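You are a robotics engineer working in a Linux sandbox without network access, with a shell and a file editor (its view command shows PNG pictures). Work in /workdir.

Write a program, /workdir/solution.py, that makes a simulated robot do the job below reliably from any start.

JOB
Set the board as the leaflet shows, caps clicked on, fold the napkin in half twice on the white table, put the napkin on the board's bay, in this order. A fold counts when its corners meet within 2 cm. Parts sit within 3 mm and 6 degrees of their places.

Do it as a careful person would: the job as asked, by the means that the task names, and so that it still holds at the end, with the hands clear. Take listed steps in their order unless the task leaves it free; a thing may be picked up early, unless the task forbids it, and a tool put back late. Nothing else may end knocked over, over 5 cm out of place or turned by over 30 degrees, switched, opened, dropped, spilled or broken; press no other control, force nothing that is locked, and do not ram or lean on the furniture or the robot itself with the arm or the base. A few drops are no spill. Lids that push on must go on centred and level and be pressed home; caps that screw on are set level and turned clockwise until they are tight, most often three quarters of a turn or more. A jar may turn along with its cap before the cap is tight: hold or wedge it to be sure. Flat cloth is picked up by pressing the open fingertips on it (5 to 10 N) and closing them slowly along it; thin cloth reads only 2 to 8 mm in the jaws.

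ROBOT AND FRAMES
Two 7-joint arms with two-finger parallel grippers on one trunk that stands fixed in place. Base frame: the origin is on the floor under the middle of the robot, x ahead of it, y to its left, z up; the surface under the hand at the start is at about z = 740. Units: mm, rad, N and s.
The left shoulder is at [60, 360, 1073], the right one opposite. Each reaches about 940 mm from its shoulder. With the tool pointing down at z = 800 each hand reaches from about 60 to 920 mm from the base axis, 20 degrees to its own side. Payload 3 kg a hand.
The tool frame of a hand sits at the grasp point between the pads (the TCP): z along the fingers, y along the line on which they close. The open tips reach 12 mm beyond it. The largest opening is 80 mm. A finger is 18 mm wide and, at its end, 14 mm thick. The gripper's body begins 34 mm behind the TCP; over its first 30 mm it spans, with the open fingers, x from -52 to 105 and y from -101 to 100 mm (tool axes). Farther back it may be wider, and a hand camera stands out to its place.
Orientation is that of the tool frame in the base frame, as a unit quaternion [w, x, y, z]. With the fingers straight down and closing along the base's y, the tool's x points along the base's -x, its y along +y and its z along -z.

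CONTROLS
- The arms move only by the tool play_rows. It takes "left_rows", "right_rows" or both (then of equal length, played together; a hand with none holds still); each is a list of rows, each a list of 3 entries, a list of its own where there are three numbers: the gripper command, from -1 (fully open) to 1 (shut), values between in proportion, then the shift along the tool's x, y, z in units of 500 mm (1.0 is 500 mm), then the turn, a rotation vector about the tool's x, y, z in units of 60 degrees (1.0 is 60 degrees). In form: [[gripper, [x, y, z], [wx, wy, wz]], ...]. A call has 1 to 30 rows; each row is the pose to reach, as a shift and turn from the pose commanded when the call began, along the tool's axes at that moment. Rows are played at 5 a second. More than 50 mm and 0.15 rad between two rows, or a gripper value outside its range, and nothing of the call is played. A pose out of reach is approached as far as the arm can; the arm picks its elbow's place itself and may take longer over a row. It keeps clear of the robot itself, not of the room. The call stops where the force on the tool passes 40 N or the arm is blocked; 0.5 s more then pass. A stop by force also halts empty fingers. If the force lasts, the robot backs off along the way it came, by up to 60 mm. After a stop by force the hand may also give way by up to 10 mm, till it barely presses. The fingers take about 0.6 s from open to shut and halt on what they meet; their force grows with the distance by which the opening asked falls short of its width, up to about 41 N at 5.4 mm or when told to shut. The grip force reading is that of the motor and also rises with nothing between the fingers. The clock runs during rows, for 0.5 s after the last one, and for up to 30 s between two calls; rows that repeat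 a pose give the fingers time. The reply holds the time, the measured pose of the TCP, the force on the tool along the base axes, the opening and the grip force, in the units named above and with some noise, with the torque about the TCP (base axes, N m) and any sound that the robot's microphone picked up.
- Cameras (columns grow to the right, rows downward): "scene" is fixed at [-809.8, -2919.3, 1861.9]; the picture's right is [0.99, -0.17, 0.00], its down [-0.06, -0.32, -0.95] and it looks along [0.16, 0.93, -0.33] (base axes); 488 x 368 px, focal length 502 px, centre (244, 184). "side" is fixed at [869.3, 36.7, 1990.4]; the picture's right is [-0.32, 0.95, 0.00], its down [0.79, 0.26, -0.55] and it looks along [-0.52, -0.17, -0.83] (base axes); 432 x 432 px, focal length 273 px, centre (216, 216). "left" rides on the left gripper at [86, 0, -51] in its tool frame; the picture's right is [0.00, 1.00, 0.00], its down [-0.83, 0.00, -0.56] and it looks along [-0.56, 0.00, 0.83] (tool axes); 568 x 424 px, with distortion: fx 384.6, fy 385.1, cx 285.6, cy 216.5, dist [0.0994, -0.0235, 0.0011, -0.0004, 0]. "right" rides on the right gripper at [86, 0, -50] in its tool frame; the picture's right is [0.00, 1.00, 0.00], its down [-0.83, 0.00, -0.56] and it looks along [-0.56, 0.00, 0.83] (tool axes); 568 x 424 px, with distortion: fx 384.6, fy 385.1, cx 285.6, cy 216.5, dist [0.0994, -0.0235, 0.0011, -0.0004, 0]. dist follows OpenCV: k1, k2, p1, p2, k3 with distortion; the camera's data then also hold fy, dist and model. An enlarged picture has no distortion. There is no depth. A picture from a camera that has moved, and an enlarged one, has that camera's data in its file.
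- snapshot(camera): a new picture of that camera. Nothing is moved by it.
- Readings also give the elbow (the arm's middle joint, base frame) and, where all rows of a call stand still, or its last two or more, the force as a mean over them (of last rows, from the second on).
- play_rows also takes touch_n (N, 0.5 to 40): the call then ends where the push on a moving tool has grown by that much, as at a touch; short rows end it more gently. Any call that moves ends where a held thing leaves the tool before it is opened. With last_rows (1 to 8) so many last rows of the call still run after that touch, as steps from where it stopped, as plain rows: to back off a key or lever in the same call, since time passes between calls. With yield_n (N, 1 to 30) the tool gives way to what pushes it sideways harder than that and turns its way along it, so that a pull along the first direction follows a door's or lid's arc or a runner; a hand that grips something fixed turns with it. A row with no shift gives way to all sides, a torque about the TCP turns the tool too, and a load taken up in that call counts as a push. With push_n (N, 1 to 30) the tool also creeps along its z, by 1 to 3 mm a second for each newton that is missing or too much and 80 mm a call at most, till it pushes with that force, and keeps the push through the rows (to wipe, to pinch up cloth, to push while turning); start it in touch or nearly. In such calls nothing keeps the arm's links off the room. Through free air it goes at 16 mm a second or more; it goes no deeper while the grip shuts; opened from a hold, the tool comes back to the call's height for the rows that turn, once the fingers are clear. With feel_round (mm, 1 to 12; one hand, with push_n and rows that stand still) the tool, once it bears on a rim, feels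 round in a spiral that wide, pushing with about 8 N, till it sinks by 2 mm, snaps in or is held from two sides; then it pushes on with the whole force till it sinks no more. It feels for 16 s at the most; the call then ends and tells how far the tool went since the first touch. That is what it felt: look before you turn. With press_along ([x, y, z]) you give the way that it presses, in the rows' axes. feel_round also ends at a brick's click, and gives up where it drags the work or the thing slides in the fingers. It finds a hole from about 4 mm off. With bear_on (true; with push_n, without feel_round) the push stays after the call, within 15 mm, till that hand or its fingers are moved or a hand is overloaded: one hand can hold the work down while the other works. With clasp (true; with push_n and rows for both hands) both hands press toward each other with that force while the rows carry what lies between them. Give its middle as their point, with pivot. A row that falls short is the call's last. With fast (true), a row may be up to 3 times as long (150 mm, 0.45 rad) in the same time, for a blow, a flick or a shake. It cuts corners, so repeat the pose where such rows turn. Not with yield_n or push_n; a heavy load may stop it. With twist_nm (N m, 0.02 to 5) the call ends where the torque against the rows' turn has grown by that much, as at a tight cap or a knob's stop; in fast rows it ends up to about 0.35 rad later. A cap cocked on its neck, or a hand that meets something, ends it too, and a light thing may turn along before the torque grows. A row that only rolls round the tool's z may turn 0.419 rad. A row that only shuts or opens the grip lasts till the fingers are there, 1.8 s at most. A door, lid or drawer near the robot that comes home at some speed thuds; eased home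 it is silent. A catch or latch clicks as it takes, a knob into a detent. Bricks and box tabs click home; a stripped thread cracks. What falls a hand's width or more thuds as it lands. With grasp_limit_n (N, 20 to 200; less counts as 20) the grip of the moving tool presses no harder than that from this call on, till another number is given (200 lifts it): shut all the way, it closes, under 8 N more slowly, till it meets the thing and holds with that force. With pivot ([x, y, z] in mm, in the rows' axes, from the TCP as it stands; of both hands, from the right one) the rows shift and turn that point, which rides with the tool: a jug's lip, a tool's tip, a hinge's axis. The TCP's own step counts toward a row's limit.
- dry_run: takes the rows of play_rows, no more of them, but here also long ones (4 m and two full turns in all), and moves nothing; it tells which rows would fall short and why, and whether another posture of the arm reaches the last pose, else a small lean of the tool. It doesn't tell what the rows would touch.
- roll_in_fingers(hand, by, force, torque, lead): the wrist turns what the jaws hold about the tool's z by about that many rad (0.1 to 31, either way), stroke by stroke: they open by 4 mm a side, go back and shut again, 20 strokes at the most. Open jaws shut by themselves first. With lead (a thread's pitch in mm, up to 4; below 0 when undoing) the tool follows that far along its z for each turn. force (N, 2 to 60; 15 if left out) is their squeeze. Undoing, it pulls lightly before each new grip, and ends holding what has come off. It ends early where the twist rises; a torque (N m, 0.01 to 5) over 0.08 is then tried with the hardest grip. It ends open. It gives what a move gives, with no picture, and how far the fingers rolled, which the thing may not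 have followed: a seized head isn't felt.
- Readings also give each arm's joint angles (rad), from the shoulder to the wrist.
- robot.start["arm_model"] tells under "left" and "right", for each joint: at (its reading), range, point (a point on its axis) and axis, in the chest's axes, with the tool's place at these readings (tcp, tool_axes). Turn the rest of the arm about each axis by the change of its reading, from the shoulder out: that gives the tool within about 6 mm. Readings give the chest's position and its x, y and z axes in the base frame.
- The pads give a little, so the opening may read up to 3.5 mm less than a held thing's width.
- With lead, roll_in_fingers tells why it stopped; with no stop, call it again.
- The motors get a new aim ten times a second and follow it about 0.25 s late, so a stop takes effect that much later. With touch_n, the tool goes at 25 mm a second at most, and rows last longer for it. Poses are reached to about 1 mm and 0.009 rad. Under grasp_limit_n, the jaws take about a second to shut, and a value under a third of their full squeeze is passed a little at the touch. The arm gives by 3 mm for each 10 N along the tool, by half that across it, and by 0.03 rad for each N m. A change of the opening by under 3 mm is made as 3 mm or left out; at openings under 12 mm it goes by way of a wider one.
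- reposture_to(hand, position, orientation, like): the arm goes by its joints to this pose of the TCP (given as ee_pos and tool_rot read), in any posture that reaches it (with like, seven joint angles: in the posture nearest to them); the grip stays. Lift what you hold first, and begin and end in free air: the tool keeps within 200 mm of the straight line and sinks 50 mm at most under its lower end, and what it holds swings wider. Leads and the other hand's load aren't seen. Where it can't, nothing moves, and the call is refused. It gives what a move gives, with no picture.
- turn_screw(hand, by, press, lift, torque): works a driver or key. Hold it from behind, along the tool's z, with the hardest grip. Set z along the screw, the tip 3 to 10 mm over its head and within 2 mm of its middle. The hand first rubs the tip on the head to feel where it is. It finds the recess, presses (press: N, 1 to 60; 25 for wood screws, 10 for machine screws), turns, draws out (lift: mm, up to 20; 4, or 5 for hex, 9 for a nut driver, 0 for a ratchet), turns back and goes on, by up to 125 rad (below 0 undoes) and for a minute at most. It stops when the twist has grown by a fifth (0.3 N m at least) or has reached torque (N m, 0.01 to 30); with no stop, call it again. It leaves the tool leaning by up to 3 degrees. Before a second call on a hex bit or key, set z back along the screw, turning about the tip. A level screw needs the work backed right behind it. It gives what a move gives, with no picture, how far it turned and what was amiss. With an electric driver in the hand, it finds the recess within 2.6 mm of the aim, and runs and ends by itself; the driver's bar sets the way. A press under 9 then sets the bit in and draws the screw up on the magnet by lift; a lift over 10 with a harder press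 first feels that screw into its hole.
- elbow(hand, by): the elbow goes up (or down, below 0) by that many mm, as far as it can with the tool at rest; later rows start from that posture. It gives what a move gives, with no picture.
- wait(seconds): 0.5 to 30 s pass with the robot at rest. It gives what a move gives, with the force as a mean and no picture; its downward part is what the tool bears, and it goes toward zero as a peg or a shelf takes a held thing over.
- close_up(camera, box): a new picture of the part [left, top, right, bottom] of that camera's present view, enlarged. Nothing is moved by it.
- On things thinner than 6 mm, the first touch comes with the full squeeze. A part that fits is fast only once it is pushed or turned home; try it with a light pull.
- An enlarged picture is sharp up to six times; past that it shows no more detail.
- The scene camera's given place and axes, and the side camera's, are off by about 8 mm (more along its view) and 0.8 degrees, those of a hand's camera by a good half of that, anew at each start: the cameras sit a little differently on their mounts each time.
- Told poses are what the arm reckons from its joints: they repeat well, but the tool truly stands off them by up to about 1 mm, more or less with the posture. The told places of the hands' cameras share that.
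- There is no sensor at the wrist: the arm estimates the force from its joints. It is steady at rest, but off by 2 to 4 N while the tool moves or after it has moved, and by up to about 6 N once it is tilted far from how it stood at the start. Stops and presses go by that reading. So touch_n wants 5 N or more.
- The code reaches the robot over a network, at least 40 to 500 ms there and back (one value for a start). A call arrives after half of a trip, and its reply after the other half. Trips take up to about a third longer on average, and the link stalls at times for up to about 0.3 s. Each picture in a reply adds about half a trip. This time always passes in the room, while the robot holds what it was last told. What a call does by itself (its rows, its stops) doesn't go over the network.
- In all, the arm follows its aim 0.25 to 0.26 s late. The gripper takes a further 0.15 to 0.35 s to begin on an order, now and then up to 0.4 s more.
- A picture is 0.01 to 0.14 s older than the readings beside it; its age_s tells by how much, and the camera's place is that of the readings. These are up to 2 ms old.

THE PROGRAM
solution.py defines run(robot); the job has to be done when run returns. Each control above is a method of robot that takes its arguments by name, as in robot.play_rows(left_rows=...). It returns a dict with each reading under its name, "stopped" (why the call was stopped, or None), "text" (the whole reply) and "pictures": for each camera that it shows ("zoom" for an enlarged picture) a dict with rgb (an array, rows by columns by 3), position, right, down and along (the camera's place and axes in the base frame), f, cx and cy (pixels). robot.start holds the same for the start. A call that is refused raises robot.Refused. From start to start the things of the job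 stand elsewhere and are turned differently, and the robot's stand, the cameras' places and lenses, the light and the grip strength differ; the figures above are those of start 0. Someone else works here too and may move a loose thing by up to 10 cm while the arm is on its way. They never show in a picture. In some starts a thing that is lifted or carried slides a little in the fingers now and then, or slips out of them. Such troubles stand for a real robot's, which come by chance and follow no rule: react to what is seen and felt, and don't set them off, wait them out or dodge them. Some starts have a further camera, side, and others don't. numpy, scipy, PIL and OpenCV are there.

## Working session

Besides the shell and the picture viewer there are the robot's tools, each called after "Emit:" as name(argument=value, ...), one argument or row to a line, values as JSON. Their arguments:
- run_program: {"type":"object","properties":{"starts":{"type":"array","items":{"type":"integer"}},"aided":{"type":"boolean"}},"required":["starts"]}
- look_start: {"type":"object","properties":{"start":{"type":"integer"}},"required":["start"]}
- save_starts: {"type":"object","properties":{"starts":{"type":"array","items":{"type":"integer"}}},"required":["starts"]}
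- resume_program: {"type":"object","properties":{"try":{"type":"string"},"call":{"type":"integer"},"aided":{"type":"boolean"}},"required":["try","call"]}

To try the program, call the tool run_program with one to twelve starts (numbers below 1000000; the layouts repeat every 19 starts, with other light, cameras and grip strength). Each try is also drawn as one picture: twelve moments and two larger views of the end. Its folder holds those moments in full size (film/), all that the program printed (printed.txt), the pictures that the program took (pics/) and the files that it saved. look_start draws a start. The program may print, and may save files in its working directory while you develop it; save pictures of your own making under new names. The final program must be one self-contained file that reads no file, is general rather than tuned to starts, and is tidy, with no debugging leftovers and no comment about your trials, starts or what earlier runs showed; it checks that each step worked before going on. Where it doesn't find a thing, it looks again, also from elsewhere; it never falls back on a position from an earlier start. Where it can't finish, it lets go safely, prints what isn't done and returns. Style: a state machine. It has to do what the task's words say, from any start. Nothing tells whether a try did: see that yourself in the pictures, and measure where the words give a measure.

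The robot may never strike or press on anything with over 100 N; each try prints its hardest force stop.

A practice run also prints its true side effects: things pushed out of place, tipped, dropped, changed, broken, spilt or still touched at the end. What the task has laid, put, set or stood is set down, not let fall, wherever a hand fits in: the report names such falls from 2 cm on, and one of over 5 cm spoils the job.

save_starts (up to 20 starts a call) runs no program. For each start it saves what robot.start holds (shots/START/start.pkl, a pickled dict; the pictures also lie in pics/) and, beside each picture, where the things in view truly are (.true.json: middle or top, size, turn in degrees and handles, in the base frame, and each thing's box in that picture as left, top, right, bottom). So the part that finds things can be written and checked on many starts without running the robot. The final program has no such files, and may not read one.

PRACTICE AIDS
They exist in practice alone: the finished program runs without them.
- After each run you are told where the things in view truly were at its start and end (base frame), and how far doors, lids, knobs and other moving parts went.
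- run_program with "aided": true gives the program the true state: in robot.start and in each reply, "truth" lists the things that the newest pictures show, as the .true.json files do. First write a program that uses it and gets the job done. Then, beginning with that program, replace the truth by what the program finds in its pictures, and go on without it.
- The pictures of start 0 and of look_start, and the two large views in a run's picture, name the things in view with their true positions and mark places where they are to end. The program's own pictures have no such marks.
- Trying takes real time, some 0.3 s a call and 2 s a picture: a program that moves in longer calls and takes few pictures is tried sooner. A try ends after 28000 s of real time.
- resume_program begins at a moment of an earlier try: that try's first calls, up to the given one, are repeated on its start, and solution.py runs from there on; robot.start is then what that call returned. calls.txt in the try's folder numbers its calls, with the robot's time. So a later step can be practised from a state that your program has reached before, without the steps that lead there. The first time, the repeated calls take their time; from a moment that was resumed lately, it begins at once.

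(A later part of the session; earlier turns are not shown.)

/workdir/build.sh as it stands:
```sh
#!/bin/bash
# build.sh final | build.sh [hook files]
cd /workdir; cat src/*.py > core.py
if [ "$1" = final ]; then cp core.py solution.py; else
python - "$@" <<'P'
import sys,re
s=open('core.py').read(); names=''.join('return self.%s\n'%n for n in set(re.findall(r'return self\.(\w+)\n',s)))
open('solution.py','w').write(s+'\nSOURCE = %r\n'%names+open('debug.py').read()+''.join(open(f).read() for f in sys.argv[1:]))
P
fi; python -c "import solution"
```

```bash
cd /workdir; cat src/50_room.py src/60_cloth.py src/70_work.py
```

```text
# ---------------------------------------------------------------- keeping clear

@dataclass
class Obstacle:
    """An upright oblong with rounded corners; with no size of its own it is a cylinder."""
    middle: np.ndarray
    top: float
    half: tuple = (0.0, 0.0)
    angle: float = 0.0
    radius: float = 0.0
    caution: float = 1.0    # the share of the usual margin that is kept from it

    def beside(self, points):
        local = abs((points[..., :2] - self.middle[:2]) @ turn("z", self.angle)[:2, :2]) - self.half
        return norm(np.maximum(local, 0)) + np.minimum(local.max(-1), 0) - self.radius

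    def distance(self, points):
        return np.maximum(self.beside(points), points[..., 2] - self.top) / self.caution

    def lift(self, points, margin):
        """How far each point must rise to pass it."""
        margin = margin * self.caution
        return np.where(self.beside(points) < margin, self.top + margin - points[..., 2], -np.inf)


def board_obstacles(board):
    blocks = [(0, 0, BAY_FLOOR, BOARD_HALF), (99, 0, BOARD_TOP, (68.5, 105)), (-164, 0, BOARD_TOP, (4, 105)),
              (0, 101, BOARD_TOP, (167, 4)), (0, -101, BOARD_TOP, (167, 4))]
    return [Obstacle(on_board(board, x, y), top, half, board[2], caution=0.5) for x, y, top, half in blocks]


def part_obstacles(part, place):
    """Cylinders that hold a part; if it stands, one for each stretch of it that is wider than all above."""
    if not place.upright:
        points = [place.point(height) for height in np.linspace(0, part.height, 5)]
        return [Obstacle(point, point[2] + part.radius, radius=part.radius) for point in points]
    found, widest = [], 0.0
    for (r0, _), (r1, top) in reversed(list(zip(part.profile, part.profile[1:]))):
        if max(r0, r1) > widest:
            widest = max(r0, r1)
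            found.append(Obstacle(place.foot, place.foot[2] + top, radius=widest))
    return found


def hand_points(opening):
    """Points on the gripper's fingers, body, camera and wrist, in the tool's axes."""
    points = [grid([-9, 0, 9], vec(-1, 1) * (opening / 2 + out), [z])
              for z, thick in ((12, 14), (-5, 14), (-22, 26)) for out in (2, thick)]
    points += [grid([-half, 0, half], span(101, 101 / 8), [z]) for z, half in ((-34, 20), (-60, 26), (-95, 31))]
    points += [grid([-52, -38], [-17, 0, 17], [-42, -78]), grid([74, 91, 108], [-13, 0, 13], [-43, -78]),
               grid([40, 57], [0], [-75]), grid([0], [-95, 95], [-120, -155])]
    points += [55 * level(angle)[None] + vec(0, 0, z) for angle in range(0, 360, 30) for z in (-105, -170, -240)]
    return np.concatenate(points)


def clearance(points, obstacles):
    """The least distance from the obstacles of each set of points (the last axis but one)."""
    return np.min([obstacle.distance(points).min(-1) for obstacle in obstacles], 0)


def carried(points, poses):
    """Points in the tool's axes, at each of the poses."""
    return np.array([pose[:3] + points @ axes_of(pose).T for pose in poses])


def route(hand, start, goal, points, obstacles, slope):
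    """Poses that take the hand over the obstacles as low as is safe, climbing no steeper than slope."""
    routes = []
    for back in (0, 60, 130):
        corners = [shifted(pose, (-back, 0, 0)) for pose in (start, goal)] if back else []
        poses = np.array([start] + in_steps({hand: start}, {hand: corners + [goal]}, 19)[0][hand])
        placed = carried(points, poses)
        least = poses[:, 2] + np.max([obstacle.lift(placed, 24).max(-1) for obstacle in obstacles], 0)
        least[[0, -1]] = np.maximum(least[[0, -1]], (start[2], goal[2]))
        way = np.r_[0, np.cumsum(norm(np.diff(poses[:, :2], axis=0)))]
        poses[:, 2] = (least - slope * abs(way[:, None] - way)).max(1)
        routes.append((poses[:, 2].max() + 0.6 * back + 20 * max(strain(hand, pose, 0) for pose in poses), poses))
    poses = min(routes, key=lambda way: way[0])[1]
    bends = [i for i in range(1, len(poses) - 1) if norm(poses[i - 1] - 2 * poses[i] + poses[i + 1]) > 0.5]
    return [poses[0], *poses[bends], poses[-1], goal]


def coloured_obstacles(views, whites, colour, xs, ys, top, least_area):
    """Low things of one colour lying on the table, each as an oblong."""
    votes, seen = 0.0, 0.0
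    for view, white in zip(views, whites):
        mask, valid = view.flat(colour_mask(view, white, colour), xs, ys, (TABLE + top) / 2)
        votes, seen = votes + mask * valid, seen + valid
    step = xs[1] - xs[0]
    mask = cv2.morphologyEx(np.uint8(votes > 0.6 * seen), cv2.MORPH_OPEN, np.ones((int(16 / step),) * 2))
    obstacles = []
    for outline in cv2.findContours(mask, cv2.RETR_EXTERNAL, cv2.CHAIN_APPROX_NONE)[0]:
        if cv2.contourArea(outline) * step ** 2 > least_area:
            middle, size, angle = cv2.minAreaRect(np.float32(np.c_[xs[outline[:, 0, 1]], ys[outline[:, 0, 0]]]))
            obstacles.append(Obstacle(vec(*middle), top, tuple(vec(*size) / 2), angle))
    return obstacles


def leaflet_foot(views, board):
    """The middle and heading of the long dark line on which the leaflet stands behind the board, or None."""
    step = 2.0
    xs, ys = board[0] + np.arange(150, 520, step), board[1] + np.arange(-420, 480, step)
    votes, seen = 0.0, 0.0
    for view in views:
        lines = cv2.morphologyEx(np.log(view.rgb[..., 1] + 10), cv2.MORPH_BLACKHAT, np.ones((7, 7)))
        lines, valid = view.flat(cv2.dilate(np.tanh(5 * lines), np.ones((3, 3))), xs, ys, TABLE + 1)
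        votes, seen = votes + lines * valid, seen + valid
    lines = np.float32(votes / np.maximum(seen, 1))
    angles, scores = span(12, 0.75), []
    for angle in angles:
        kernel = np.zeros((51, 211), np.float32)
        kernel[np.int32(np.round(25 - np.tan(np.radians(angle)) * span(105, 1))), np.arange(211)] = 1 / 211
        scores.append(cv2.filter2D(lines, -1, kernel, borderType=cv2.BORDER_CONSTANT))
    scores = np.array(scores)
    scores[:, xs < board[0] + BOARD_HALF[0] + 15] = 0
    scores[:, :, abs(ys - board[1]) > 120] = 0
    by_distance = scores.max((0, 2))
    if by_distance.max() < 0.35:
        return None
    nearest = int(np.argmax(by_distance > 0.75 * by_distance.max()))
    k, i, j = np.unravel_index(scores[:, nearest:nearest + 4].argmax(), scores[:, nearest:nearest + 4].shape)
    return vec(xs[nearest + i], ys[j], angles[k])


def leaflet_obstacles(foot):
    """The leaflet is a tent, 265 high, that leans back from its foot."""
    middle = vec(*foot[:2], 0) + 96 * level(foot[2])
    return [Obstacle(middle, TABLE + 265 * (i + 1) / 8, (99 - 12 * i, 250), foot[2]) for i in range(8)]


# ---------------------------------------------------------------- the napkin

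NAPKIN = 261.0
HANG = 103.5                # how far the napkin hangs below fingers that hold its middle
TIPS_DOWN = TABLE + 13      # height of the grasp point with the fingertips on flat cloth


@dataclass
class Outline:
    """The napkin's border as seen from above, and the least oblong round it."""
    border: np.ndarray
    middle: np.ndarray
    angle: float
    size: np.ndarray
    area: float = 0.0
    whole: bool = False

    def point(self, x, y, z=TABLE):
        """A point given in the oblong's axes."""
        return vec(*self.middle[:2], z) + turn("z", self.angle) @ vec(x, y, 0)

    def corner(self, direction):
        """The corner that points in a direction, counted from the oblong's x axis."""
        outward = level(self.angle + direction)
        depth = self.border @ outward[:2]
        return vec(*self.border[depth > depth.max() - 1].mean(0), TABLE) + 1.5 * outward

    def fits(self, size, tolerance):
        return bool((abs(self.size - size) < tolerance).all() and self.area > 0.8 * self.size.prod())


def napkin_outline(views, white, near, z, angle):
    """The outline of the red cloth near a point, with the oblong's axes nearest to that angle; or None."""
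    xs, ys = near[0] + span(330, 1), near[1] + span(400, 1)
    red, seen = 0.0, 0.0
    for view in views:
        mask, valid = view.flat(colour_mask(view, white, "red"), xs, ys, z)
        red, seen = red + mask * valid, seen + valid
    mask = cv2.morphologyEx(np.uint8(red > 0.55 * seen), cv2.MORPH_OPEN, np.ones((3, 3)))
    mask = cv2.morphologyEx(mask, cv2.MORPH_CLOSE, np.ones((5, 5)))
    borders = cv2.findContours(mask, cv2.RETR_EXTERNAL, cv2.CHAIN_APPROX_NONE)[0]
    cells = max(borders, key=cv2.contourArea, default=None)
    if cells is None or cv2.contourArea(cells) < 3000:
        return None
    rows, columns = cells[:, 0, 1], cells[:, 0, 0]
    whole = bool(cv2.erode(np.uint8(seen > 0), np.ones((7, 7)), borderValue=0)[rows, columns].all())
    border = np.c_[xs[rows], ys[columns]]
    angle += (cv2.minAreaRect(np.float32(border))[2] - angle + 45) % 90 - 45
    axes = turn("z", angle)[:2, :2]
    low, high = (border @ axes).min(0), (border @ axes).max(0)
    return Outline(border, vec(*axes @ (low + high) / 2, TABLE), angle, high - low + 1, cv2.contourArea(cells), whole)


def lies_as_seen(view, white, outline):
    """Whether a close picture shows the napkin within the outline that was found before."""
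    points = outline.middle + grid(span(220, 3), span(220, 3), [3])
    depth = np.array([cv2.pointPolygonTest(np.float32(outline.border[::8]), tuple(p[:2]), True) for p in points])
    pixels = view.project(points)
    telling = view.shows(pixels) & (abs(depth) > 7) & (abs(depth) < 25)
    red = sample(colour_mask(view, white, "red"), pixels[telling]) > 0.5
    return bool(np.sum(red != (depth[telling] > 0)) <= 0.25 * len(red))


# ---------------------------------------------------------------- the workplace

class Workplace:
    """What is known of the table, and the states that find it out. A state returns the next state."""

    def __init__(self, robot):
        self.arms = Arms(robot)
        self.mounts = {hand: np.zeros(7) for hand in HANDS}
        self.whites = {}
        self.board = None
        self.fixed = []         # what stands about and is no part of the job
        self.places = {}        # where each part is known to be
        self.lost = {}          # where each missing part was last
        self.home = []          # the parts that are in their places
        self.napkin = None
        self.tries = Counter()

    def obstacles(self, without=None):
        found = [Obstacle(vec(0, 0), TABLE, radius=5000, caution=0.5)] + self.fixed
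        if self.board is not None:
            found += board_obstacles(self.board)
        if self.napkin:
            found.append(Obstacle(self.napkin.middle, TABLE + 35, self.napkin.size / 2, self.napkin.angle))
        for name, place in self.places.items():
            if name != without:
                found += part_obstacles(PARTS[name], place)
        return found + [Obstacle(point, BOARD_TOP + PARTS[name].height, radius=130)
                        for name, point in self.lost.items() if name != without]

    def park(self, hand):
        if norm(self.arms.pose(hand)[:2] - PARKED[hand][:2]) > 30:
            self.arms.move(hand, *route(hand, self.arms.pose(hand), PARKED[hand], hand_points(OPEN), self.obstacles(), 0))

    def travel(self, hand, goal):
        """Take the empty hand up as far as need be, across, and down to the goal."""
        self.park(other(hand))
        self.arms.openings[hand] = OPEN
        self.arms.move(hand, *route(hand, self.arms.pose(hand), goal, hand_points(OPEN), self.obstacles(), 0), goal)

    def view(self, hand, box=None):
        return View(self.arms.picture(hand, box), self.mounts[hand])

    def look(self, hand, point, height, yaw=0.0):
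        """A picture of a point of the table from that height, as steeply as the arm can reach."""
        poses = []
        for tilt in range(-25, 26, 5):
            eye = vec(*point[:2], TABLE + height) - height * np.tan(np.radians(CAMERA_SLANT + tilt - 4)) * level(yaw)
            poses.append(pose_of(eye - axes_of(pose_of(eye, yaw, tilt)) @ CAMERA, yaw, tilt))
        self.travel(hand, min(poses, key=lambda pose: strain(hand, pose, 30) + pose[4] / 100))
        self.arms.settle(hand)
        return self.view(hand)

    def find_board(self):
        arms = self.arms
        for hand in HANDS:
            arms.move(hand, at_height(arms.pose(hand), max(arms.pose(hand)[2], 1060)))
        arms.follow({hand: [at_height(PARKED[hand], 1080)] for hand in HANDS})
        pictures = []
        for points in ([(450, -150), (690, -100)], [(450, 200), (690, 200)], [(450, -450), (690, -450)]):
            pictures += [self.look(nearer_hand(point), point, 440).picture for point in points]
            views = [View(picture, np.zeros(7)) for picture in pictures]
            rough, score = search_board(views)
            if score > 0.35 and fit_board(views[-2:], rough, np.zeros(7))[2] > 0.5:
                self.board = rough
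                return self.calibrate
        raise Failed("the board is not to be seen")

    def calibrate(self):
        """Find how each hand's camera sits, from pictures of the board taken from all round."""
        for hand, side in (("left", 1), ("right", -1)):
            middle = on_board(self.board, -30, 40 * side, TABLE + 190)
            views = [self.look(hand, on_board(self.board, -60, 30 * side), 380)]
            for angle in (-130, -40, 50):
                self.travel(hand, pose_of(middle, arm_heading(hand, middle) + side * angle))
                self.arms.settle(hand)
                views.append(self.view(hand))
            views.append(self.look(hand, on_board(self.board, 70, 0), 290))
            board, mount, share = fit_board(views, self.board, np.zeros(7))
            if share < 0.55:
                raise Failed(f"the {hand} camera does not agree with the board")
            self.board, self.mounts[hand] = board, mount
            self.whites[hand] = table_colour(views, board)
        return self.survey

    def search_area(self):
        return self.board[0] + np.arange(-230, 400, 1.5), self.board[1] + np.arange(-300, 640, 1.5)

    def survey(self):
        """Find the loose parts and what else stands on the table."""
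        hands, views = [], []
        for name in self.home:
            self.places[name] = self.seat_of(PARTS[name])
        rounds = [[("right", -70, -120), ("right", 160, -120), ("right", 190, 60),
                   ("left", 180, 220), ("left", 160, 440), ("left", -70, 320)],
                  [("left", 60, 330), ("left", 280, 330), ("left", -100, 500), ("left", 250, 560),
                   ("right", 40, -220), ("right", 280, -200), ("right", -160, -220)]]
        for stops, height in zip(rounds, (420, 370)):
            for hand, x, y in stops:
                hands.append(hand)
                views.append(self.look(hand, on_board(self.board, x, y), height))
            whites = [self.whites[hand] for hand in hands]
            if all([self.spot(part, views, whites) for part in PARTS.values() if part.name not in self.home]):
                break
        xs, ys = self.search_area()
        foot = leaflet_foot(views, self.board)
        if foot is None:
            farthest = [p.foot[0] + 45 for p in self.places.values() if abs(p.foot[1] - self.board[1] - 25) < 200]
            foot = vec(max([self.board[0] + 200, *farthest]), self.board[1] + 25, 0)
        bottles = Obstacle(on_board(self.board, 0, -800), TABLE + 108, (600, 490), self.board[2])
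        self.fixed = leaflet_obstacles(foot) + [bottles]
        self.fixed += coloured_obstacles(views, whites, "green", xs, ys, TABLE + 35, 3000)
        self.fixed += coloured_obstacles(views, whites, "black", xs[xs > self.board[0] - 190],
                                         ys[ys > self.board[1] + 110], TABLE + 12, 2000)
        return self.choose

    def spot(self, part, views, whites):
        """Note where a loose part stands, if the pictures show it."""
        found = []
        for view, white in zip(views, whites):
            for score, foot in sightings(view, white, part, *self.search_area()):
                off_board = (abs(in_board_axes(self.board, foot)) > BOARD_HALF + 5).any()
                if score > 0.1 and off_board and not self.taken(view, part, Place(foot, UP)):
                    found.append((score, foot))
        if found:
            self.places[part.name] = Place(max(found, key=lambda sighting: sighting[0])[1], UP)
        return bool(found)

    def taken(self, view, part, place):
        """Whether what shows at that place is the atomiser's gilt top rather than the cap."""
        if part.name != "cap" or "atomiser" not in self.places:
            return False
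        top = self.places["atomiser"].point(68)
        return norm(view.project(place.point(part.height / 2)) - view.project(top)) < 16 * view.scale(top)

    def lose(self, part, near):
        self.places.pop(part.name, None)
        self.lost[part.name] = near
```

```bash
cd /workdir; cat src/75_setting.py
```

```text
# ---------------------------------------------------------------- setting the board

@dataclass
class Plan:
    """How one hand takes a part and where it sets it down."""
    hand: str
    pick: np.ndarray
    put: np.ndarray
    goal: Place
    final: bool
    cost: float


def tilt_for(held, axis, yaw):
    """The tilt of the hand at which what it holds has that axis."""
    return (np.degrees(np.arctan2(-held.axis[0], -held.axis[2]) - np.arctan2(axis @ level(yaw), axis[2])) + 180) % 360 - 180


def in_tool_axes(place, pose):
    return Place((place.foot - pose[:3]) @ axes_of(pose), place.axis @ axes_of(pose))


def in_base_axes(held, pose):
    return Place(pose[:3] + axes_of(pose) @ held.foot, axes_of(pose) @ held.axis)


def pose_for(held, goal, yaw):
    """The pose of the hand that brings what it holds to the goal."""
    pose = pose_of(goal.foot, yaw, tilt_for(held, goal.axis, yaw))
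    return shifted(pose, -axes_of(pose) @ held.foot)


class Setting(Workplace):
    """The states that put the parts in their places."""

    def __init__(self, robot):
        super().__init__(robot)
        self.part = None
        self.plan = None
        self.origin = None      # where the part was taken from
        self.held = None        # the place of the part in the tool's axes
        self.searched = set()   # parts whose places come from a close search

    def search(self):
        """Look closely for a missing part, standing or lying: first where it was last, then all over."""
        part = self.part
        spots = [on_board(self.board, x, y) for x in (150, -80) for y in (-170, 40, 250, 460)]
        if part.name in self.lost:
            last = self.lost[part.name]
            spots = [last] + sorted(spots, key=lambda spot: norm(spot[:2] - last[:2]))
        for near in spots:
            hand = nearer_hand(near)
            views = [self.look(hand, near, 330, arm_heading(hand, near) + angle) for angle in (-35, 35)]
            for score, place in scan(views, self.whites[hand], part, self.board, near, 140):
                others = [p.point(PARTS[name].height / 2) for name, p in self.places.items() if name != part.host]
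                free = all(norm(place.point(part.height / 2) - middle) > 20 for middle in others)
                if score > 0.27 and free and not any(self.taken(view, part, place) for view in views):
                    self.note = (score, place.point(part.height / 2), place.axis)
                    self.places[part.name] = self.settled(part, place)
                    self.lost.pop(part.name, None)
                    self.searched.add(part.name)
                    return self.choose
        raise Failed(f"the {part.name} is nowhere to be seen")

    def settled(self, part, place):
        """The place, put right by the knowledge of how a part rests on the table or the board."""
        middle = place.point(part.height / 2)
        rest = max(part.resting_places([heading(place.axis)]), key=lambda rest: rest.axis @ place.axis)
        rest = Place(rest.foot + vec(*middle[:2], ground(self.board, middle)), rest.axis)
        alike = rest.axis @ place.axis > (0.99 if part.height > 25 else 0.97)
        return rest if alike and norm(rest.point(part.height / 2) - middle) < 4 else place

    def seat_of(self, part):
        """Where the part belongs."""
        if not part.host:
            return Place(on_board(self.board, *RECESSES[part.name][:2], part.seat_z), UP)
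        foot = self.places[part.host].foot
        if part.name == "carafe":
            foot = (foot + self.seat_of(PARTS[part.host]).foot) / 2
        return Place(vec(*foot[:2], part.seat_z), UP)

    def pick_pose(self, yaw, tilt):
        """The pose in which the fingers hold the part where it is; they close across a leaning one."""
        part, place = self.part, self.places[self.part.name]
        if abs(place.axis[2]) < 0.99:
            yaw += (heading(place.axis) - yaw + 90) % 180 - 90
        point = place.point(part.grip_height if place.axis[2] > -0.9 else part.height / 3)
        tips = 12 * np.cos(np.radians(tilt)) + 9 * abs(np.sin(np.radians(tilt)))
        return pose_of(vec(*point[:2], max(point[2], ground(self.board, point) + tips + 2.5)), yaw, tilt)

    def ranked(self, hand, poses, opening, obstacles):
        """Of poses to come straight down to, the best few that differ, with their costs."""
        if not poses:
            return []
        gaps = clearance(carried(hand_points(opening), poses), obstacles)
        costs = np.maximum(0, 16 - gaps) ** 2 / 6
        for i, pose in enumerate(poses):
            costs[i] += abs(pose[3] - arm_heading(hand, pose)) / 15
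            costs[i] += max(strain(hand, shifted(pose, z * UP), 30) for z in (0, 100)) / 3
        best = []
        for i in np.argsort(costs):
            if gaps[i] > 2.5 and strain(hand, poses[i], 0) == 0 and all(abs(poses[i][3] - p[3]) > 50 for _, p in best):
                best.append((costs[i], poses[i]))
        return best[:2]

    def goals(self):
        """Where the part may be put, as (place, cost): home, or else in the bay for the next move."""
        part, place = self.part, self.places[self.part.name]
        bay = on_board(self.board, *BAY_MIDDLE, BAY_FLOOR)
        goals = [(self.seat_of(part), 0)]
        if not (place.upright and norm(place.foot[:2] - bay[:2]) < 40):
            goals.append((Place(bay, UP), 22))
        if not place.upright:
            axis = level((-90, 180, 90, 0)[self.tries["laid"] % 4])
            goals.append((Place(bay + part.radius * UP - part.grip_height * axis, axis), 70))
        return goals

    def plans(self, hand):
        part, place = self.part, self.places[self.part.name]
        width = 2 * part.radius_at(part.grip_height)
        obstacles = self.obstacles(without=part.name)
        for tilt in (0, 7, 14, 21, -10, -20, -30) if place.upright else range(-60, 26, 5):
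            yaws = free_yaws(hand, place.foot)
            picks = [self.pick_pose(yaw, tilt) for yaw in (yaws if abs(place.axis[2]) >= 0.99 else yaws[::9])]
            picks = [pick for pick in picks if yaws[0] <= pick[3] <= yaws[-1]]
            for pick_cost, pick in self.ranked(hand, picks, min(OPEN, width + 16), obstacles):
                held = in_tool_axes(place, pick)
                for goal, extra in self.goals():
                    yaws = free_yaws(hand, goal.foot)
                    if not goal.upright:
                        yaws = [yaw for yaw in heading(goal.axis) + span(360, 180) if yaws[0] <= yaw <= yaws[-1]]
                    puts = [put for put in (pose_for(held, goal, yaw) for yaw in yaws) if -72 < put[4] < 56]
                    for cost, put in self.ranked(hand, puts, width + 10, obstacles):
                        slant = 0.3 * abs(put[4]) if place.upright or not goal.upright else 0.1 * abs(put[4])
                        yield Plan(hand, pick, put, goal, extra == 0, pick_cost + cost + extra + slant)

    def choose(self):
        """Take the next part of the leaflet and plan which hand moves it, and how."""
        waiting = [part for part in PARTS.values() if part.name not in self.home]
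        if not waiting:
            return self.check_board
        missing = [part for part in waiting if part.name not in self.places]
        self.part = (missing or waiting)[0]
        if missing:
            return self.search
        self.tries[self.part.name] += 1
        if self.tries[self.part.name] > 10:
            return self.finish
        plans = sorted((plan for hand in HANDS for plan in self.plans(hand)), key=lambda plan: plan.cost)
        for plan in plans[:25]:
            self.park(other(plan.hand))
            over_pick, over_put = shifted(plan.pick, 80 * UP), shifted(plan.put, (self.part.depth + 30) * UP)
            if self.arms.can_follow(plan.hand, [over_pick, plan.pick, over_pick, over_put, plan.put]):
                self.plan = plan
                return self.approach
        return self.fetch

    def fetch(self):
        """Take an awkwardly placed part any way round, and put it down in the bay, where there is room."""
        part, arms = self.part, self.arms
        place = self.places[part.name]
        middle = place.point(part.height / 2)
        floor = float(ground(self.board, middle))
        point = vec(*middle[:2], max(middle[2], floor + 15.5))
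        bay = on_board(self.board, *BAY_MIDDLE, BAY_FLOOR + point[2] - floor)
        obstacles, options = self.obstacles(without=part.name), []
        for hand in HANDS:
            for yaw in free_yaws(hand, point)[::2]:
                along = abs(place.axis @ level(yaw + 90))
                opening = part.height * along + 2 * part.radius * np.sqrt(1 - along ** 2) + 9
                picks = [pose_of(point, yaw, tilt) for tilt in (0, 12, 24, -12, -24) if opening < OPEN]
                for cost, pick in self.ranked(hand, picks, opening, obstacles):
                    puts = [pose_of(bay, angle, pick[4]) for angle in free_yaws(hand, bay)[::6]]
                    options += [(cost + more + opening / 2, hand, pick, put, opening)
                                for more, put in self.ranked(hand, puts, OPEN, obstacles)[:1]]
        if not options:
            raise Failed(f"no hand gets at the {part.name}")
        _, hand, pick, put, opening = min(options, key=lambda option: option[0])
        self.travel(hand, shifted(pick, (part.height + 20) * UP))
        arms.grip(hand, opening, opening)
        self.lose(part, middle)
        if arms.move(hand, pick, step=5, touch_n=8):
            raise Failed(f"the {part.name} is not between the fingers")
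        arms.grip(hand, 0, 0, grasp_limit_n=28)
        if arms.width(hand) < 4:
            raise Failed(f"the fingers missed the {part.name}")
        self.plan, self.origin = Plan(hand, pick, put, Place(bay, UP), False, 0), None
        self.held = in_tool_axes(place, pick)
        arms.move(hand, *route(hand, pick, shifted(put, 20 * UP), self.bulk(), obstacles, 0.8), step=15)
        arms.move(hand, shifted(put, -2 * UP), step=3, touch_n=6)
        self.let_go(hand, 60)
        self.lose(part, bay)
        return self.choose

    def refresh(self, part, view, reach, least=0.24):
        """Measure a part's place again; returns whether it is still about there."""
        place = self.places[part.name]
        if place.upright:
            foot, score = fit_place(view, part, place.foot, reach=reach)
            axis = UP
        else:
            foot, axis, score = fit_pose([view], part, place.foot, place.axis, np.diag([reach, reach, 1]) / 3,
                                         [6 * UP], place.point(part.height / 2))
        self.note = (foot - place.foot, score)
        if score > least:
            self.places[part.name] = Place(foot, axis)
        return score > least

    def approach(self):
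        """Hover over the part and see whether it is still there."""
        part, hand = self.part, self.plan.hand
        place = self.places[part.name]
        top = max(place.foot[2], place.point(part.height)[2])
        self.travel(hand, at_height(self.plan.pick, max(top + 70, self.plan.pick[2] + 85)))
        self.arms.settle(hand)
        if not self.refresh(part, self.view(hand), 9.0, 0.24 if part.name in self.searched else 0.35):
            self.lose(part, place.foot)
            raise Failed(f"the {part.name} is not where it was seen")
        return self.grasp

    def grasp(self):
        part, hand, arms = self.part, self.plan.hand, self.arms
        width = 2 * part.radius_at(part.grip_height)
        pick = self.pick_pose(*self.plan.pick[3:5])
        arms.openings[hand] = min(OPEN, width + 16)
        arms.move(hand, shifted(pick, 42 * UP), shifted(pick, 42 * UP), step=25)
        place = self.places[part.name]
        there = self.refresh(part, self.view(hand), 3.0)
        pick = self.pick_pose(*pick[3:5])
        if not there or arms.move(hand, pick, step=5, touch_n=8):
            self.lose(part, place.foot)
            raise Failed(f"the {part.name} is not under the fingers")
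        arms.grip(hand, 0, 0, grasp_limit_n=28)
        self.origin = self.places.pop(part.name)
        held = in_tool_axes(self.origin, arms.pose(hand))
        self.held = Place(held.foot * vec(1, 0, 1), unit(held.axis * vec(1, 0, 1)))
        if abs(arms.width(hand) + 1.5 - width) > 5:
            raise Dropped(f"the fingers missed the {part.name}")
        self.tries["seat"] = 0
        return self.carry

    def depth(self):
        return self.part.depth if self.plan.final else 0.0

    def over_goal(self, height):
        goal = self.seat_of(self.part) if self.plan.final else self.plan.goal
        return shifted(pose_for(self.held, goal, self.plan.put[3]), height * UP)

    def move_held(self, *poses, **options):
        hand = self.plan.hand
        touched = self.arms.move(hand, *poses, **options)
        if self.arms.width(hand) < 2 * self.part.radius_at(self.part.grip_height) - 8:
            raise Dropped("it slipped out of the fingers")
        return touched

    def bulk(self):
        """Points on the hand and on the part that it holds, in the tool's axes."""
        across = np.linalg.svd(self.held.axis[None])[2][1:]
        rim = self.part.radius * np.array([level(angle)[:2] for angle in range(0, 360, 30)]) @ across
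        ends = [self.held.point(height) + rim for height in (0, self.part.height)]
        return np.concatenate([hand_points(self.arms.width(self.plan.hand)), *ends])

    def carry(self):
        """Carry the part low and gently, so that little can happen to it."""
        hand = self.plan.hand
        way = route(hand, self.arms.pose(hand), self.over_goal(self.depth() + 22), self.bulk(), self.obstacles(), 0.8)
        self.move_held(way[0], step=8)
        self.move_held(*way[1:], way[-1], step=20)
        return self.align

    def align(self):
        """Over the seat: measure it, and how the part lies in the fingers, in one picture."""
        part, hand = self.part, self.plan.hand
        self.arms.settle(hand)
        view, now = self.view(hand), self.arms.pose(hand)
        board, _, share = fit_board([view], self.board, reaches=(4, 2, 1))
        if share < 0.4 and self.plan.final:
            board, _, share = fit_board([view], self.board)
            if share < 0.3:
                self.fixed = []
                raise Failed("the board is not where it was")
        self.note = (board - self.board, share)
        if share > 0.4 and self.plan.final:
            self.board = board
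        if part.host and self.plan.final:
            note = self.note
            if not self.refresh(PARTS[part.host], view, 3.0):
                self.refresh(PARTS[part.host], view, 8.0)
            self.note = note + self.note
        place = in_base_axes(self.held, now)
        side = axes_of(now)[:, 1]
        ahead = np.cross(side, UP)
        firm = fit_pose([view], part, place.foot, place.axis, [0.25 * ahead, 0.8 * side, 0.3 * UP],
                        [0.15 * side, 0.6 * ahead], now[:3])
        slid = fit_pose([view], part, place.foot, place.axis, [2 * ahead, 0.8 * side, 5 * UP],
                        [4 * side, 0.6 * ahead], now[:3])
        foot, axis, _ = slid if slid[2] > firm[2] + (0.0 if self.tries["seat"] else 0.1) else firm
        self.note += ('firm', (firm[0] - place.foot) @ np.c_[ahead, side, UP], firm[2], 'slid', (slid[0] - place.foot) @ np.c_[ahead, side, UP], np.degrees((slid[1] - place.axis) @ ahead), slid[2])
        self.held = in_tool_axes(Place(foot, axis), now)
        return self.set_down

    def aim(self, height, offset, **options):
        """Come down in short steps to a height over the goal, evening out the arm's errors; tells of a touch."""
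        hand = self.plan.hand
        for above, gain in ((12, 1.0), (6, 0.6), (0, 0.5), (0, 0.5), (0, 0.5)):
            now, goal = self.arms.pose(hand), shifted(self.over_goal(height + above), offset)
            miss = in_base_axes(self.held, goal).foot - in_base_axes(self.held, now).foot
            if norm(miss[:2]) < 0.4 and abs(miss[2]) < 1.5:
                break
            target = goal if gain == 1 else shifted(now, miss * vec(gain, gain, 1))
            if self.move_held(target, target, step=10, **options):
                return True
        return False

    def set_down(self):
        """Lower the part till it touches; if it has not sunk into its seat, lift it and aim again."""
        part, hand, arms = self.part, self.plan.hand, self.arms
        tries, depth = self.tries["seat"], self.depth()
        offset = 1.3 * level(120 * tries) if tries > 1 else 0 * UP
        clicks = arms.clicks
        touched = self.aim(depth + 3, offset)
        if depth > 25:
            touched = self.aim(4, offset, touch_n=6)
        if not touched:
            now = arms.pose(hand)
            self.move_held(at_height(now, self.over_goal(-3)[2]), step=2, touch_n=5.5)
        short = arms.pose(hand)[2] - self.over_goal(0)[2]
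        self.note = (arms.pose(hand) - self.over_goal(0))[:3]
        self.tries["clicked"] = arms.clicks - clicks
        if short < 4 or not self.plan.final:
            return self.release
        self.tries["seat"] += 1
        self.move_held(at_height(arms.pose(hand), self.over_goal(depth + 22)[2]), step=6)
        if self.tries["seat"] < 6:
            return self.align
        raise Failed(f"the {part.name} does not go into its place")

    def let_go(self, hand, rise):
        self.arms.grip(hand, *[min(OPEN, self.arms.width(hand) + 12)] * 2)
        self.held = None
        self.arms.shift(hand, rise * UP, step=10)

    def release(self):
        part, hand = self.part, self.plan.hand
        place = self.plan.goal
        self.places[part.name] = self.seat_of(part) if self.plan.final else place
        self.tries["laid"] += not place.upright
        self.let_go(hand, 42)
        return self.inspect

    def inspect(self):
        """See that the part has stayed where it was put."""
        part, hand = self.part, self.plan.hand
        meant = self.places[part.name]
        self.arms.openings[hand] = OPEN
        self.arms.shift(hand, 35 * UP)
        self.arms.settle(hand)
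        if not self.refresh(part, self.view(hand), 6.0):
            self.lose(part, meant.foot)
            raise Failed(f"the {part.name} did not stay where it was put")
        miss = norm(self.places[part.name].foot - meant.foot)
        if not self.plan.final or miss > (1.5 if part.name == "carafe" and self.tries[part.name] < 3 else 2.8):
            return self.choose
        if part.click_force and not self.tries["clicked"]:
            return self.press
        self.home.append(part.name)
        return self.choose

    def press(self):
        """Press the stopper or the cap with the shut fingers till it clicks."""
        part, arms = self.part, self.arms
        tips = self.places[part.name].point(part.height + 12.5)
        options = [(cost + 5 * (hand != self.plan.hand), hand, pose) for hand in HANDS for cost, pose in self.ranked(
            hand, [pose_of(tips, yaw) for yaw in free_yaws(hand, tips)], 0, self.obstacles(without=part.name))]
        if not options:
            raise Failed(f"no hand can press the {part.name}")
        _, hand, pose = min(options, key=lambda option: option[0])
        self.plan.hand, clicks = hand, arms.clicks
        self.travel(hand, shifted(pose, 45 * UP))
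        arms.grip(hand, 0, 0)
        arms.move(hand, shifted(pose, 8 * UP), step=10)
        arms.move(hand, shifted(pose, -2 * UP), step=2, touch_n=5.5)
        for force in (part.click_force, part.click_force + 4, 34):
            arms.grip(hand, *[0] * 10, push_n=force)
            if arms.clicks > clicks:
                break
        arms.shift(hand, (0.55 * force + 30) * UP, step=8)
        if arms.clicks == clicks:
            raise Failed(f"the {part.name} did not click")
        self.tries["clicked"] = 1
        return self.inspect

    def check_board(self):
        """See from above that all parts still stand in their places."""
        middle = on_board(self.board, 95, 0)
        views = [self.look("right", middle, 340, arm_heading("right", middle) + angle) for angle in (-20, 20)]
        hosts = [part.host for part in PARTS.values() if part.click_force]
        self.note = ()
        for part in PARTS.values():
            seat = self.places[part.name].foot
            fits = [fit_place(view, part, seat, reach=5.0) for view in views]
            self.note += (part.name, [[norm(foot - seat), score] for foot, score in fits])
            if part.name not in hosts and not any(norm(foot - seat) < 3.5 and score > 0.2 for foot, score in fits):
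                self.home.remove(part.name)
                self.lose(part, seat)
                raise Failed(f"the {part.name} has left its place")
        return self.finish if "napkin" in self.home else self.look_at_napkin

    def put_back(self):
        """Get rid of a part that the fingers still hold: where it came from, or else straight down."""
        plan, arms = self.plan, self.arms
        if self.origin and plan.goal is not self.origin:
            self.plan = Plan(plan.hand, plan.pick, plan.pick, self.origin, False, 0)
            return self.carry
        self.origin = None
        arms.move(plan.hand, at_height(arms.pose(plan.hand), TABLE + 14), step=5, touch_n=6)
        self.lose(self.part, in_base_axes(self.held, arms.pose(plan.hand)).foot)
        self.let_go(plan.hand, 60)
        return self.choose
```

```bash
cd /workdir; cat src/80_folding.py src/90_job.py debug.py h_cloth.py h_var.py st.sh cs.py
```

```text
# ---------------------------------------------------------------- folding the napkin

class Folding(Workplace):
    """The states that fold the napkin and bring it to the bay. Each move ends with a look at the napkin."""

    def expect(self, middle, angle, size):
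        """Say how the napkin should lie now; its x axis points from the first fold to the open edge."""
        self.napkin = Outline(None, vec(*middle[:2], TABLE), angle, size * vec(1, 1))
        return self.look_at_napkin

    def look_at_napkin(self):
        """Look from above till all of the napkin has been seen, and go on according to how it lies."""
        if self.napkin is None:
            self.expect(on_board(self.board, -45, 300), self.board[2], NAPKIN)
        near, angle, views = self.napkin.middle, self.napkin.angle, []
        for x, y in [(0, 0)] + [(x, y) for y in (0, 150, -150) for x in (-100, 100)]:
            views.append(self.look("left", near + vec(x, y, 0), 400 if views else 190 + 0.75 * self.napkin.size.max()))
            napkin = napkin_outline(views, self.whites["left"], near, ground(self.board, near) + 3, angle)
            if napkin and napkin.whole:
                break
        else:
            raise Failed("the napkin is not to be seen")
        self.napkin = napkin
        self.note = (napkin.middle[:2], napkin.angle, napkin.size, napkin.area / napkin.size.prod())
        x, y = in_board_axes(self.board, napkin.middle) - BAY_MIDDLE
        if napkin.fits(NAPKIN + 7, 12):
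            return self.pinch_middle
        if napkin.fits(vec(NAPKIN / 2 + 2, NAPKIN + 4), 14):
            return self.pinch_end
        if not napkin.fits(NAPKIN / 2 + 3, 20):
            raise Failed("the napkin is not folded true")
        if np.hypot(x, y) < 40:
            self.home.append("napkin")
            return self.check_board
        if abs(napkin.angle - self.board[2] - 135) > 8 or abs(x) > 15 or not 232 < y < 290:
            return self.turn_napkin
        return self.pinch_corner

    def bear_on(self, poses, opening, force):
        """Set the open fingertips down on the cloth and press, if it still lies as it was seen."""
        arms = self.arms
        arms.openings.update({hand: opening for hand in poses})
        for above, step in ((40, 45), (7, 17)):
            arms.follow({hand: [shifted(pose, above * UP)] for hand, pose in poses.items()}, step=step)
        if not all(lies_as_seen(self.view(hand), self.whites[hand], self.napkin) for hand in poses):
            raise Failed("the napkin is not where it was seen")
        arms.follow({hand: [pose] for hand, pose in poses.items()}, step=3)
        arms.grip(list(poses), *[opening] * 4, push_n=force, grasp_limit_n=200)

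    def sweep(self, way, force, last):
        """Close the left hand along the cloth, while the finger ahead keeps it pinned."""
        arms = self.arms
        start, first = arms.pose("left"), arms.openings["left"]
        openings = np.repeat(np.linspace(first, 12, 9)[1:], 2)
        poses = [shifted(start, way * (first - opening) / 2) for opening in openings]
        arms.play({"left": arms.rows("left", poses, openings)}, push_n=force)
        arms.grip("left", last, last, push_n=force)

    def side_by_side(self, middle, angle, z, apart=232):
        """Poses of both hands on a line across the napkin, closing along the angle, cameras outward."""
        return {hand: pose_of(vec(*middle[:2], z) + side * apart / 2 * level(angle + 90), angle - side * 90)
                for hand, side in zip(HANDS, (-1, 1))}

    def move_both(self, middle, angle, z, step):
        paths = {hand: [pose] for hand, pose in self.side_by_side(middle, angle, z).items()}
        self.arms.follow(paths, step=step, cloth=True)

    def pinch_middle(self):
        """Pinch up the napkin's middle line with both hands."""
        arms, napkin = self.arms, self.napkin
        middle = np.mean([napkin.corner(direction) for direction in (45, 135, 225, 315)], 0)
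        middle += self.P["bias"] * level(napkin.angle)
        above = self.side_by_side(middle, napkin.angle, TABLE + 200, 260)
        self.travel("left", above["left"])
        arms.move("right", above["right"])
        self.bear_on(self.side_by_side(middle, napkin.angle, TIPS_DOWN), 54, 10)
        arms.grip(HANDS, 0, 0, push_n=10)
        self.note = ([arms.width(hand) for hand in HANDS],)
        if not all(1 < arms.width(hand) < 3.5 for hand in HANDS):
            arms.grip(HANDS, 20, 40, 54, 60, push_n=5)
            raise Failed("the fingers did not take one clean pleat")
        self.move_both(middle, napkin.angle, TIPS_DOWN + HANG + 21, 12)
        return self.first_fold

    def first_fold(self):
        """Lay down the napkin that hangs by its middle, drawing the fold towards the robot."""
        angle, end = self.board[2], on_board(self.board, -115, 290)
        self.move_both(end + 1.35 * HANG * level(angle), angle, TIPS_DOWN + HANG + 21, 6)
        self.move_both(end, angle, TIPS_DOWN + 5, 10.5)
        self.arms.grip(HANDS, 30, OPEN, OPEN)
        self.move_both(end, angle, TABLE + 180, 36)
        return self.expect(end + 50 * level(angle), angle, vec(NAPKIN / 2, NAPKIN))

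    def pinch_end(self):
        """Take both layers of the folded napkin's left end."""
        left, right = self.napkin.corner(45), self.napkin.corner(-45)
        along = unit(left - right)
        point = left + 63 * np.cross(UP, along) + (5 - 53 / 2) * along
        pose = at_height(pose_of(point, heading(along) - 90, 0, -1.2), TIPS_DOWN)
        self.travel("left", shifted(pose, 60 * UP))
        self.bear_on({"left": pose}, 53, 8)
        self.sweep(-along, 8, 4)
        self.note = (self.arms.width("left"),)
        if not 4.5 < self.arms.width("left") < 7.8:
            self.undo_sweep(-along, 53)
            raise Failed("the fingers did not take both layers cleanly")
        return self.second_fold

    def undo_sweep(self, way, opening):
        start = self.arms.pose("left")
        openings = np.linspace(12, opening + 8, 10)
        poses = [shifted(start, -way * (width - 12) / 2) for width in openings]
        self.arms.play({"left": self.arms.rows("left", poses, openings)}, push_n=5)
        self.arms.openings["left"] = opening + 8

    def second_fold(self):
        """Carry that end over in an arc, lay it on the other end, and smooth the corners down."""
        arms, napkin = self.arms, self.napkin
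        left, right = napkin.corner(45), napkin.corner(-45)
        along, start = unit(left - right), arms.pose("left")
        angle, radius = heading(along) - 90, (start[:3] - (left + right) / 2) @ along
        arc = [pose_of(vec(*start[:2], TIPS_DOWN + 1 + 12 * t) + 0.9 * radius * np.sin(np.pi * t) * UP
                       - (radius + self.P["over"] / 2) * (1 - np.cos(np.pi * t)) * along, angle)
               for t in np.linspace(0, 1, 25)[1:]]
        self.expect(napkin.point(0, -NAPKIN / 4), angle, NAPKIN / 2)
        arms.move("left", *arc, cloth=True)
        arms.grip("left", 20, 40, 40)
        arms.shift("left", 70 * UP, step=20)
        corner = at_height(pose_of(right + 16 * along + 15 * np.cross(UP, along), angle - 90), TIPS_DOWN + 4)
        arms.openings["left"] = 30
        arms.move("left", shifted(corner, 43 * UP))
        arms.move("left", corner, step=8)
        arms.grip("left", *[30] * 4, push_n=5)
        arms.shift("left", 60 * UP, step=8)
        return self.look_at_napkin

    def turn_napkin(self):
        """Press on the napkin and slide it round till its closed corner, where all layers join, faces the bay."""
        arms, napkin = self.arms, self.napkin
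        goal, angle = on_board(self.board, BAY_MIDDLE[0], 250), self.board[2] + 135
        swing = angle - napkin.angle
        pose = pose_of(napkin.point(0, 0, TIPS_DOWN + 4), -swing / 2)
        self.travel("left", shifted(pose, 60 * UP))
        self.bear_on({"left": pose}, 60, 8)
        arms.move("left", pose_of(vec(*goal[:2], arms.pose("left")[2]), swing / 2), step=5, push_n=8)
        arms.shift("left", 70 * UP, step=20)
        return self.expect(goal, angle, NAPKIN / 2)

    def pinch_corner(self):
        """Take all four layers at the closed corner."""
        napkin = self.napkin
        back = level(napkin.angle - 45)
        depth = napkin.border @ back[:2]
        tip = vec(*napkin.border[abs(depth - depth.min() - 22) < 3].mean(0), TIPS_DOWN + 3) - 22 * back
        inside, opening = self.P["ins"], self.P["ins"] + 14
        pose = pose_of(tip + (inside - opening / 2) * back + self.P["side"] * np.cross(back, UP), napkin.angle - 135)
        self.travel("left", shifted(pose, 60 * UP))
        self.bear_on({"left": pose}, opening, self.P["f"])
        self.sweep(back, self.P["f"], 0)
        self.note = (self.arms.width("left"),)
        if not 2.2 < self.arms.width("left") < self.P["most"]:
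            self.undo_sweep(back, opening)
            raise Failed("the fingers did not take the corner cleanly")
        return self.drag_into_bay

    def drag_into_bay(self):
        """Lift that corner over the board's rim and draw the rest after it, so that the layers trail alike."""
        arms, start = self.arms, self.arms.pose("left")
        z, back = self.P["z"], level(self.board[2] + 90)
        end = pose_of(on_board(self.board, BAY_MIDDLE[0], -60, z), self.board[2])
        arms.move("left", at_height(shifted(start, -8 * back), z), step=8, cloth=True)
        arms.move("left", shifted(end, 25 * back), step=10, cloth=True)
        arms.move("left", at_height(end, BAY_FLOOR + 19), step=6, cloth=True)
        arms.grip("left", 18, 30, 30)
        arms.shift("left", 80 * UP, step=20)
        return self.expect(on_board(self.board, *BAY_MIDDLE), self.napkin.angle, NAPKIN / 2)


# ---------------------------------------------------------------- the job

class Job(Setting, Folding):
    """The state machine."""
    P = dict(bias=0, over=1, ins=44, f=14, z=794, side=0, most=8)

    def run(self):
        state = self.find_board
        while state:
            try:
                state = state()
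            except Exception as trouble:
                print(f"{state.__name__}: {trouble}")
                self.tries["trouble"] += 1
                self.tries[str(trouble)] += 1
                self.stuck = self.stuck or self.tries["trouble"] > 20 or self.tries[str(trouble)] > 5
                self.slipped = isinstance(trouble, Dropped)
                state = self.recover if self.tries["trouble"] < 25 else self.report

    stuck = slipped = False

    def recover(self):
        """After a trouble: get rid of what is held, rise, and take the job up again where it stands."""
        arms = self.arms
        if self.held is not None:
            hand = self.plan.hand
            if not self.slipped and arms.width(hand) > 4:
                return self.put_back
            self.lose(self.part, in_base_axes(self.held, arms.pose(hand)).foot)
            self.held = None
        for hand in HANDS:
            if arms.pose(hand)[2] < TABLE + 170:
                arms.grip(hand, *[min(OPEN, max(arms.openings[hand], arms.width(hand) + 12))] * 2)
                arms.shift(hand, 60 * UP, step=12)
        if self.stuck:
            return self.finish
        if not self.fixed:
            return self.find_board
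        return self.look_at_napkin if self.napkin and "napkin" not in self.home else self.choose

    def finish(self):
        for hand in HANDS:
            self.arms.openings[hand] = OPEN
            self.park(hand)
        return self.report

    def report(self):
        undone = [name for name in [*PARTS, "napkin"] if name not in self.home]
        print(f"Not done: {', '.join(undone)}." if undone else "The board is set and the napkin lies in its bay.")


def run(robot):
    Job(robot).run()


# ---- development only
import builtins, pickle, time, traceback, os, re
np.set_printoptions(suppress=True, precision=1, linewidth=220)
def log(*a):
    with open('log.txt', 'a') as f: builtins.print(*a, file=f)
def variant():
    m = re.search(r'start(\d+)', os.getcwd()); return int(m.group(1)) if m else -1
class Spy:
    def __init__(s, r): s.r = r; s.start = r.start; s.Refused = r.Refused; s.n = 0; s.t0 = time.time(); s.job = None; s.truth = {}; s.state = ''
    def __getattr__(s, name):
        def call(**k):
            o = getattr(s.r, name)(**k)
            T = {t['name']: t for t in o.get('truth', [])}; s.truth.update(T)
            if name in ('snapshot', 'close_up'):
                s.n += 1; j = s.job
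                o['state'] = {a: b for a, b in j.arms.reading.items() if a not in ('pictures', 'truth', 'text')}; o['cam'] = k['camera']
                o['job'] = dict(state=s.state, mounts=j.mounts, whites=j.whites, board=j.board, places={k: (v.foot, v.axis) for k, v in j.places.items()}, held=j.held and (j.held.foot, j.held.axis), part=j.part and j.part.name, poses={h: j.arms.pose(h) for h in HANDS})
                pickle.dump(o, open('snap%03d.pkl' % s.n, 'wb')); t = T.get(FULL.get(j.part and j.part.name))
                log('  SHOT', s.n, k['camera'], s.state, *([t['centre'], 'tilt', t.get('tilt')] if t else []), *([np.int32(T['napkin']['own_corners']).tolist()] if 'napkin' in T and len(j.home) >= 7 else []))
            elif name == 'dry_run':
                if 'every row' not in o['text']: log('  dry', o['text'][:200])
            else:
                hs = [h for h in HANDS if h + '_rows' in k or k.get('hand') == h]
                log('  t=%.1f' % o['time'], [len(k.get(h + '_rows', [])) for h in hs][:1], {a: b for a, b in k.items() if 'rows' not in a} or '', *[f"{h[0]} {o[h+'_ee_pos']} F={o[h+'_contact_force']} T={o[h+'_torque']} w={o[h+'_grip_width']} gf={o[h+'_gripper_force']}" for h in hs], *(['STOP ' + o['stopped']] if o['stopped'] else []))
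                for l in o['text'].split('\n'):
                    if not l.startswith(('time', 'left_', 'right_', 'chest', 'right joints', 'left joints', 'stopped', 'stops so')): log('     >', l)
            return o
        return call
FULL = {'cup': 'copper cup', 'carafe': 'small carafe', 'stopper': 'carafe stopper', 'glass': 'small martini glass', 'dish': 'olive dish', 'atomiser': 'vermouth atomiser', 'cap': 'atomiser cap'}
STATES = re.findall(r'return self\.(\w+)\n', SOURCE) + ['find_board', 'recover', 'finish', 'check_board', 'look_at_napkin', 'choose']
def wrap(name):
    f = getattr(Job, name)
    def g(self):
        spy = self.arms.robot; spy.state = name; self.note = ''
        log('STATE', name, self.part.name if self.part else '', 't=%.0f real=%.0f' % (self.arms.reading['time'], time.time() - spy.t0))
        try: n = f(self)
        except Exception as e: log('FAIL', name, repr(e)); raise
        if name == 'calibrate': log('NOTE', self.board, {h: m.round() for h, m in self.mounts.items()})
        if name == 'survey': log('NOTE', {k: np.int32(v.foot[:2].round()).tolist() for k, v in self.places.items()}, [(o.middle[:2].round().tolist(), np.round(o.half).tolist(), round(o.angle)) for o in self.fixed[:1] + self.fixed[9:]])
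        if name == 'choose' and n.__name__ == 'approach': log('NOTE', self.part.name, self.plan.hand, self.plan.pick[:5], self.plan.put[:5], self.plan.final, '%.0f' % self.plan.cost)
        if not isinstance(self.note, str) or self.note: log('NOTE', name, self.part and self.part.name, *[np.round(v, 2).tolist() if not isinstance(v, str) else v for v in (self.note if isinstance(self.note, tuple) else [self.note])])
        return n
    g.__name__ = name; setattr(Job, name, g)
for _n in set(STATES):
    if callable(getattr(Job, _n, None)): wrap(_n)
def run(robot):
    spy = Spy(robot); spy.job = Job(spy)
    try: HOOK(spy.job); spy.job.run()
    except Exception: log(traceback.format_exc()); builtins.print(traceback.format_exc()[-500:])
def HOOK(job): pass
BASE = dict(ins=42, f=14, rr=0, z=794, end=-70, sq=180)
def probe(self, tag):
    log('PROBE', tag); self.arms.picture('left')
Job.probe = probe
def HOOK(job):
    job.P = {**BASE, **VAR.get(variant(), {})}; log('PARAM', VAR.get(variant(), {}))
    def survey():
        job.home = list(PARTS)
        B = job.board
        job.fixed = leaflet_obstacles(vec(B[0] + 240, B[1] + 25, 0)) + [Obstacle(on_board(B, 0, -600), TABLE + 112, (600, 480), B[2]), Obstacle(on_board(B, 300, 300), TABLE + 112, (150, 400), B[2])]
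        return job.find_napkin
    job.survey = survey
    def recover(): return None
    job.recover = recover
VAR = {594: {}, 595: {}, 606: {}, 608: {}, 613: {'ins': 36}, 614: {'ins': 36}, 625: {'ins': 48}, 627: {'ins': 48}, 632: {'z': 815}, 633: {'z': 815}, 644: {'sq': 90}, 646: {'f': 9, 'sq': 90}}
#!/bin/bash
# st.sh RUNPREFIX [regex]
for d in runs/$1*; do echo "== $d"; grep -E "${2:-NOTE|FAIL|>}" $d/log.txt | cut -c1-${3:-200}; done
# cloth summary: python cs.py RUN [-v]
import sys,glob,re,numpy as np
for d in sorted(glob.glob('runs/'+sys.argv[1]+'*')):
    out=[]; last=None; par=''
    for l in open(d+'/log.txt'):
        if l.startswith('PARAM'): par=l[6:].strip()
        elif l.startswith('  SHOT') and '[[' in l:
            C=np.array(eval(l[l.index('[['):l.index(']]')+2])); st=l.split()[3]
            sp=max(np.linalg.norm(a-b) for a in C for b in C)
            if sp>300: continue
            if 'first' in st or 'end' in st and sp>200: sp=max(np.linalg.norm(C[0]-C[3]),np.linalg.norm(C[1]-C[2]))
            out.append('%s:%d'%(st[-9:],sp)+(str((C-C[2])[[0,1,3],:2].tolist()).replace(' ','') if '-v' in sys.argv else ''))
        elif l.startswith('NOTE pinch'): out.append('w='+(l.split()[-1] if 'corner' not in l and 'middle' not in l else l.split(']')[1].split()[0] if 'corner' in l else l[l.index('['):].strip().replace(' ','')))
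        elif l.startswith('FAIL'): out.append(l[:70].strip())
        elif 'STOP' in l: out.append('!'+('L' if 'left the' in l else l[l.index('STOP'):][:40].strip()))
    print(d[-4:],par,' '.join(out))
```

```bash
cd /workdir; ./build.sh && echo ok
```

```text
ok
```

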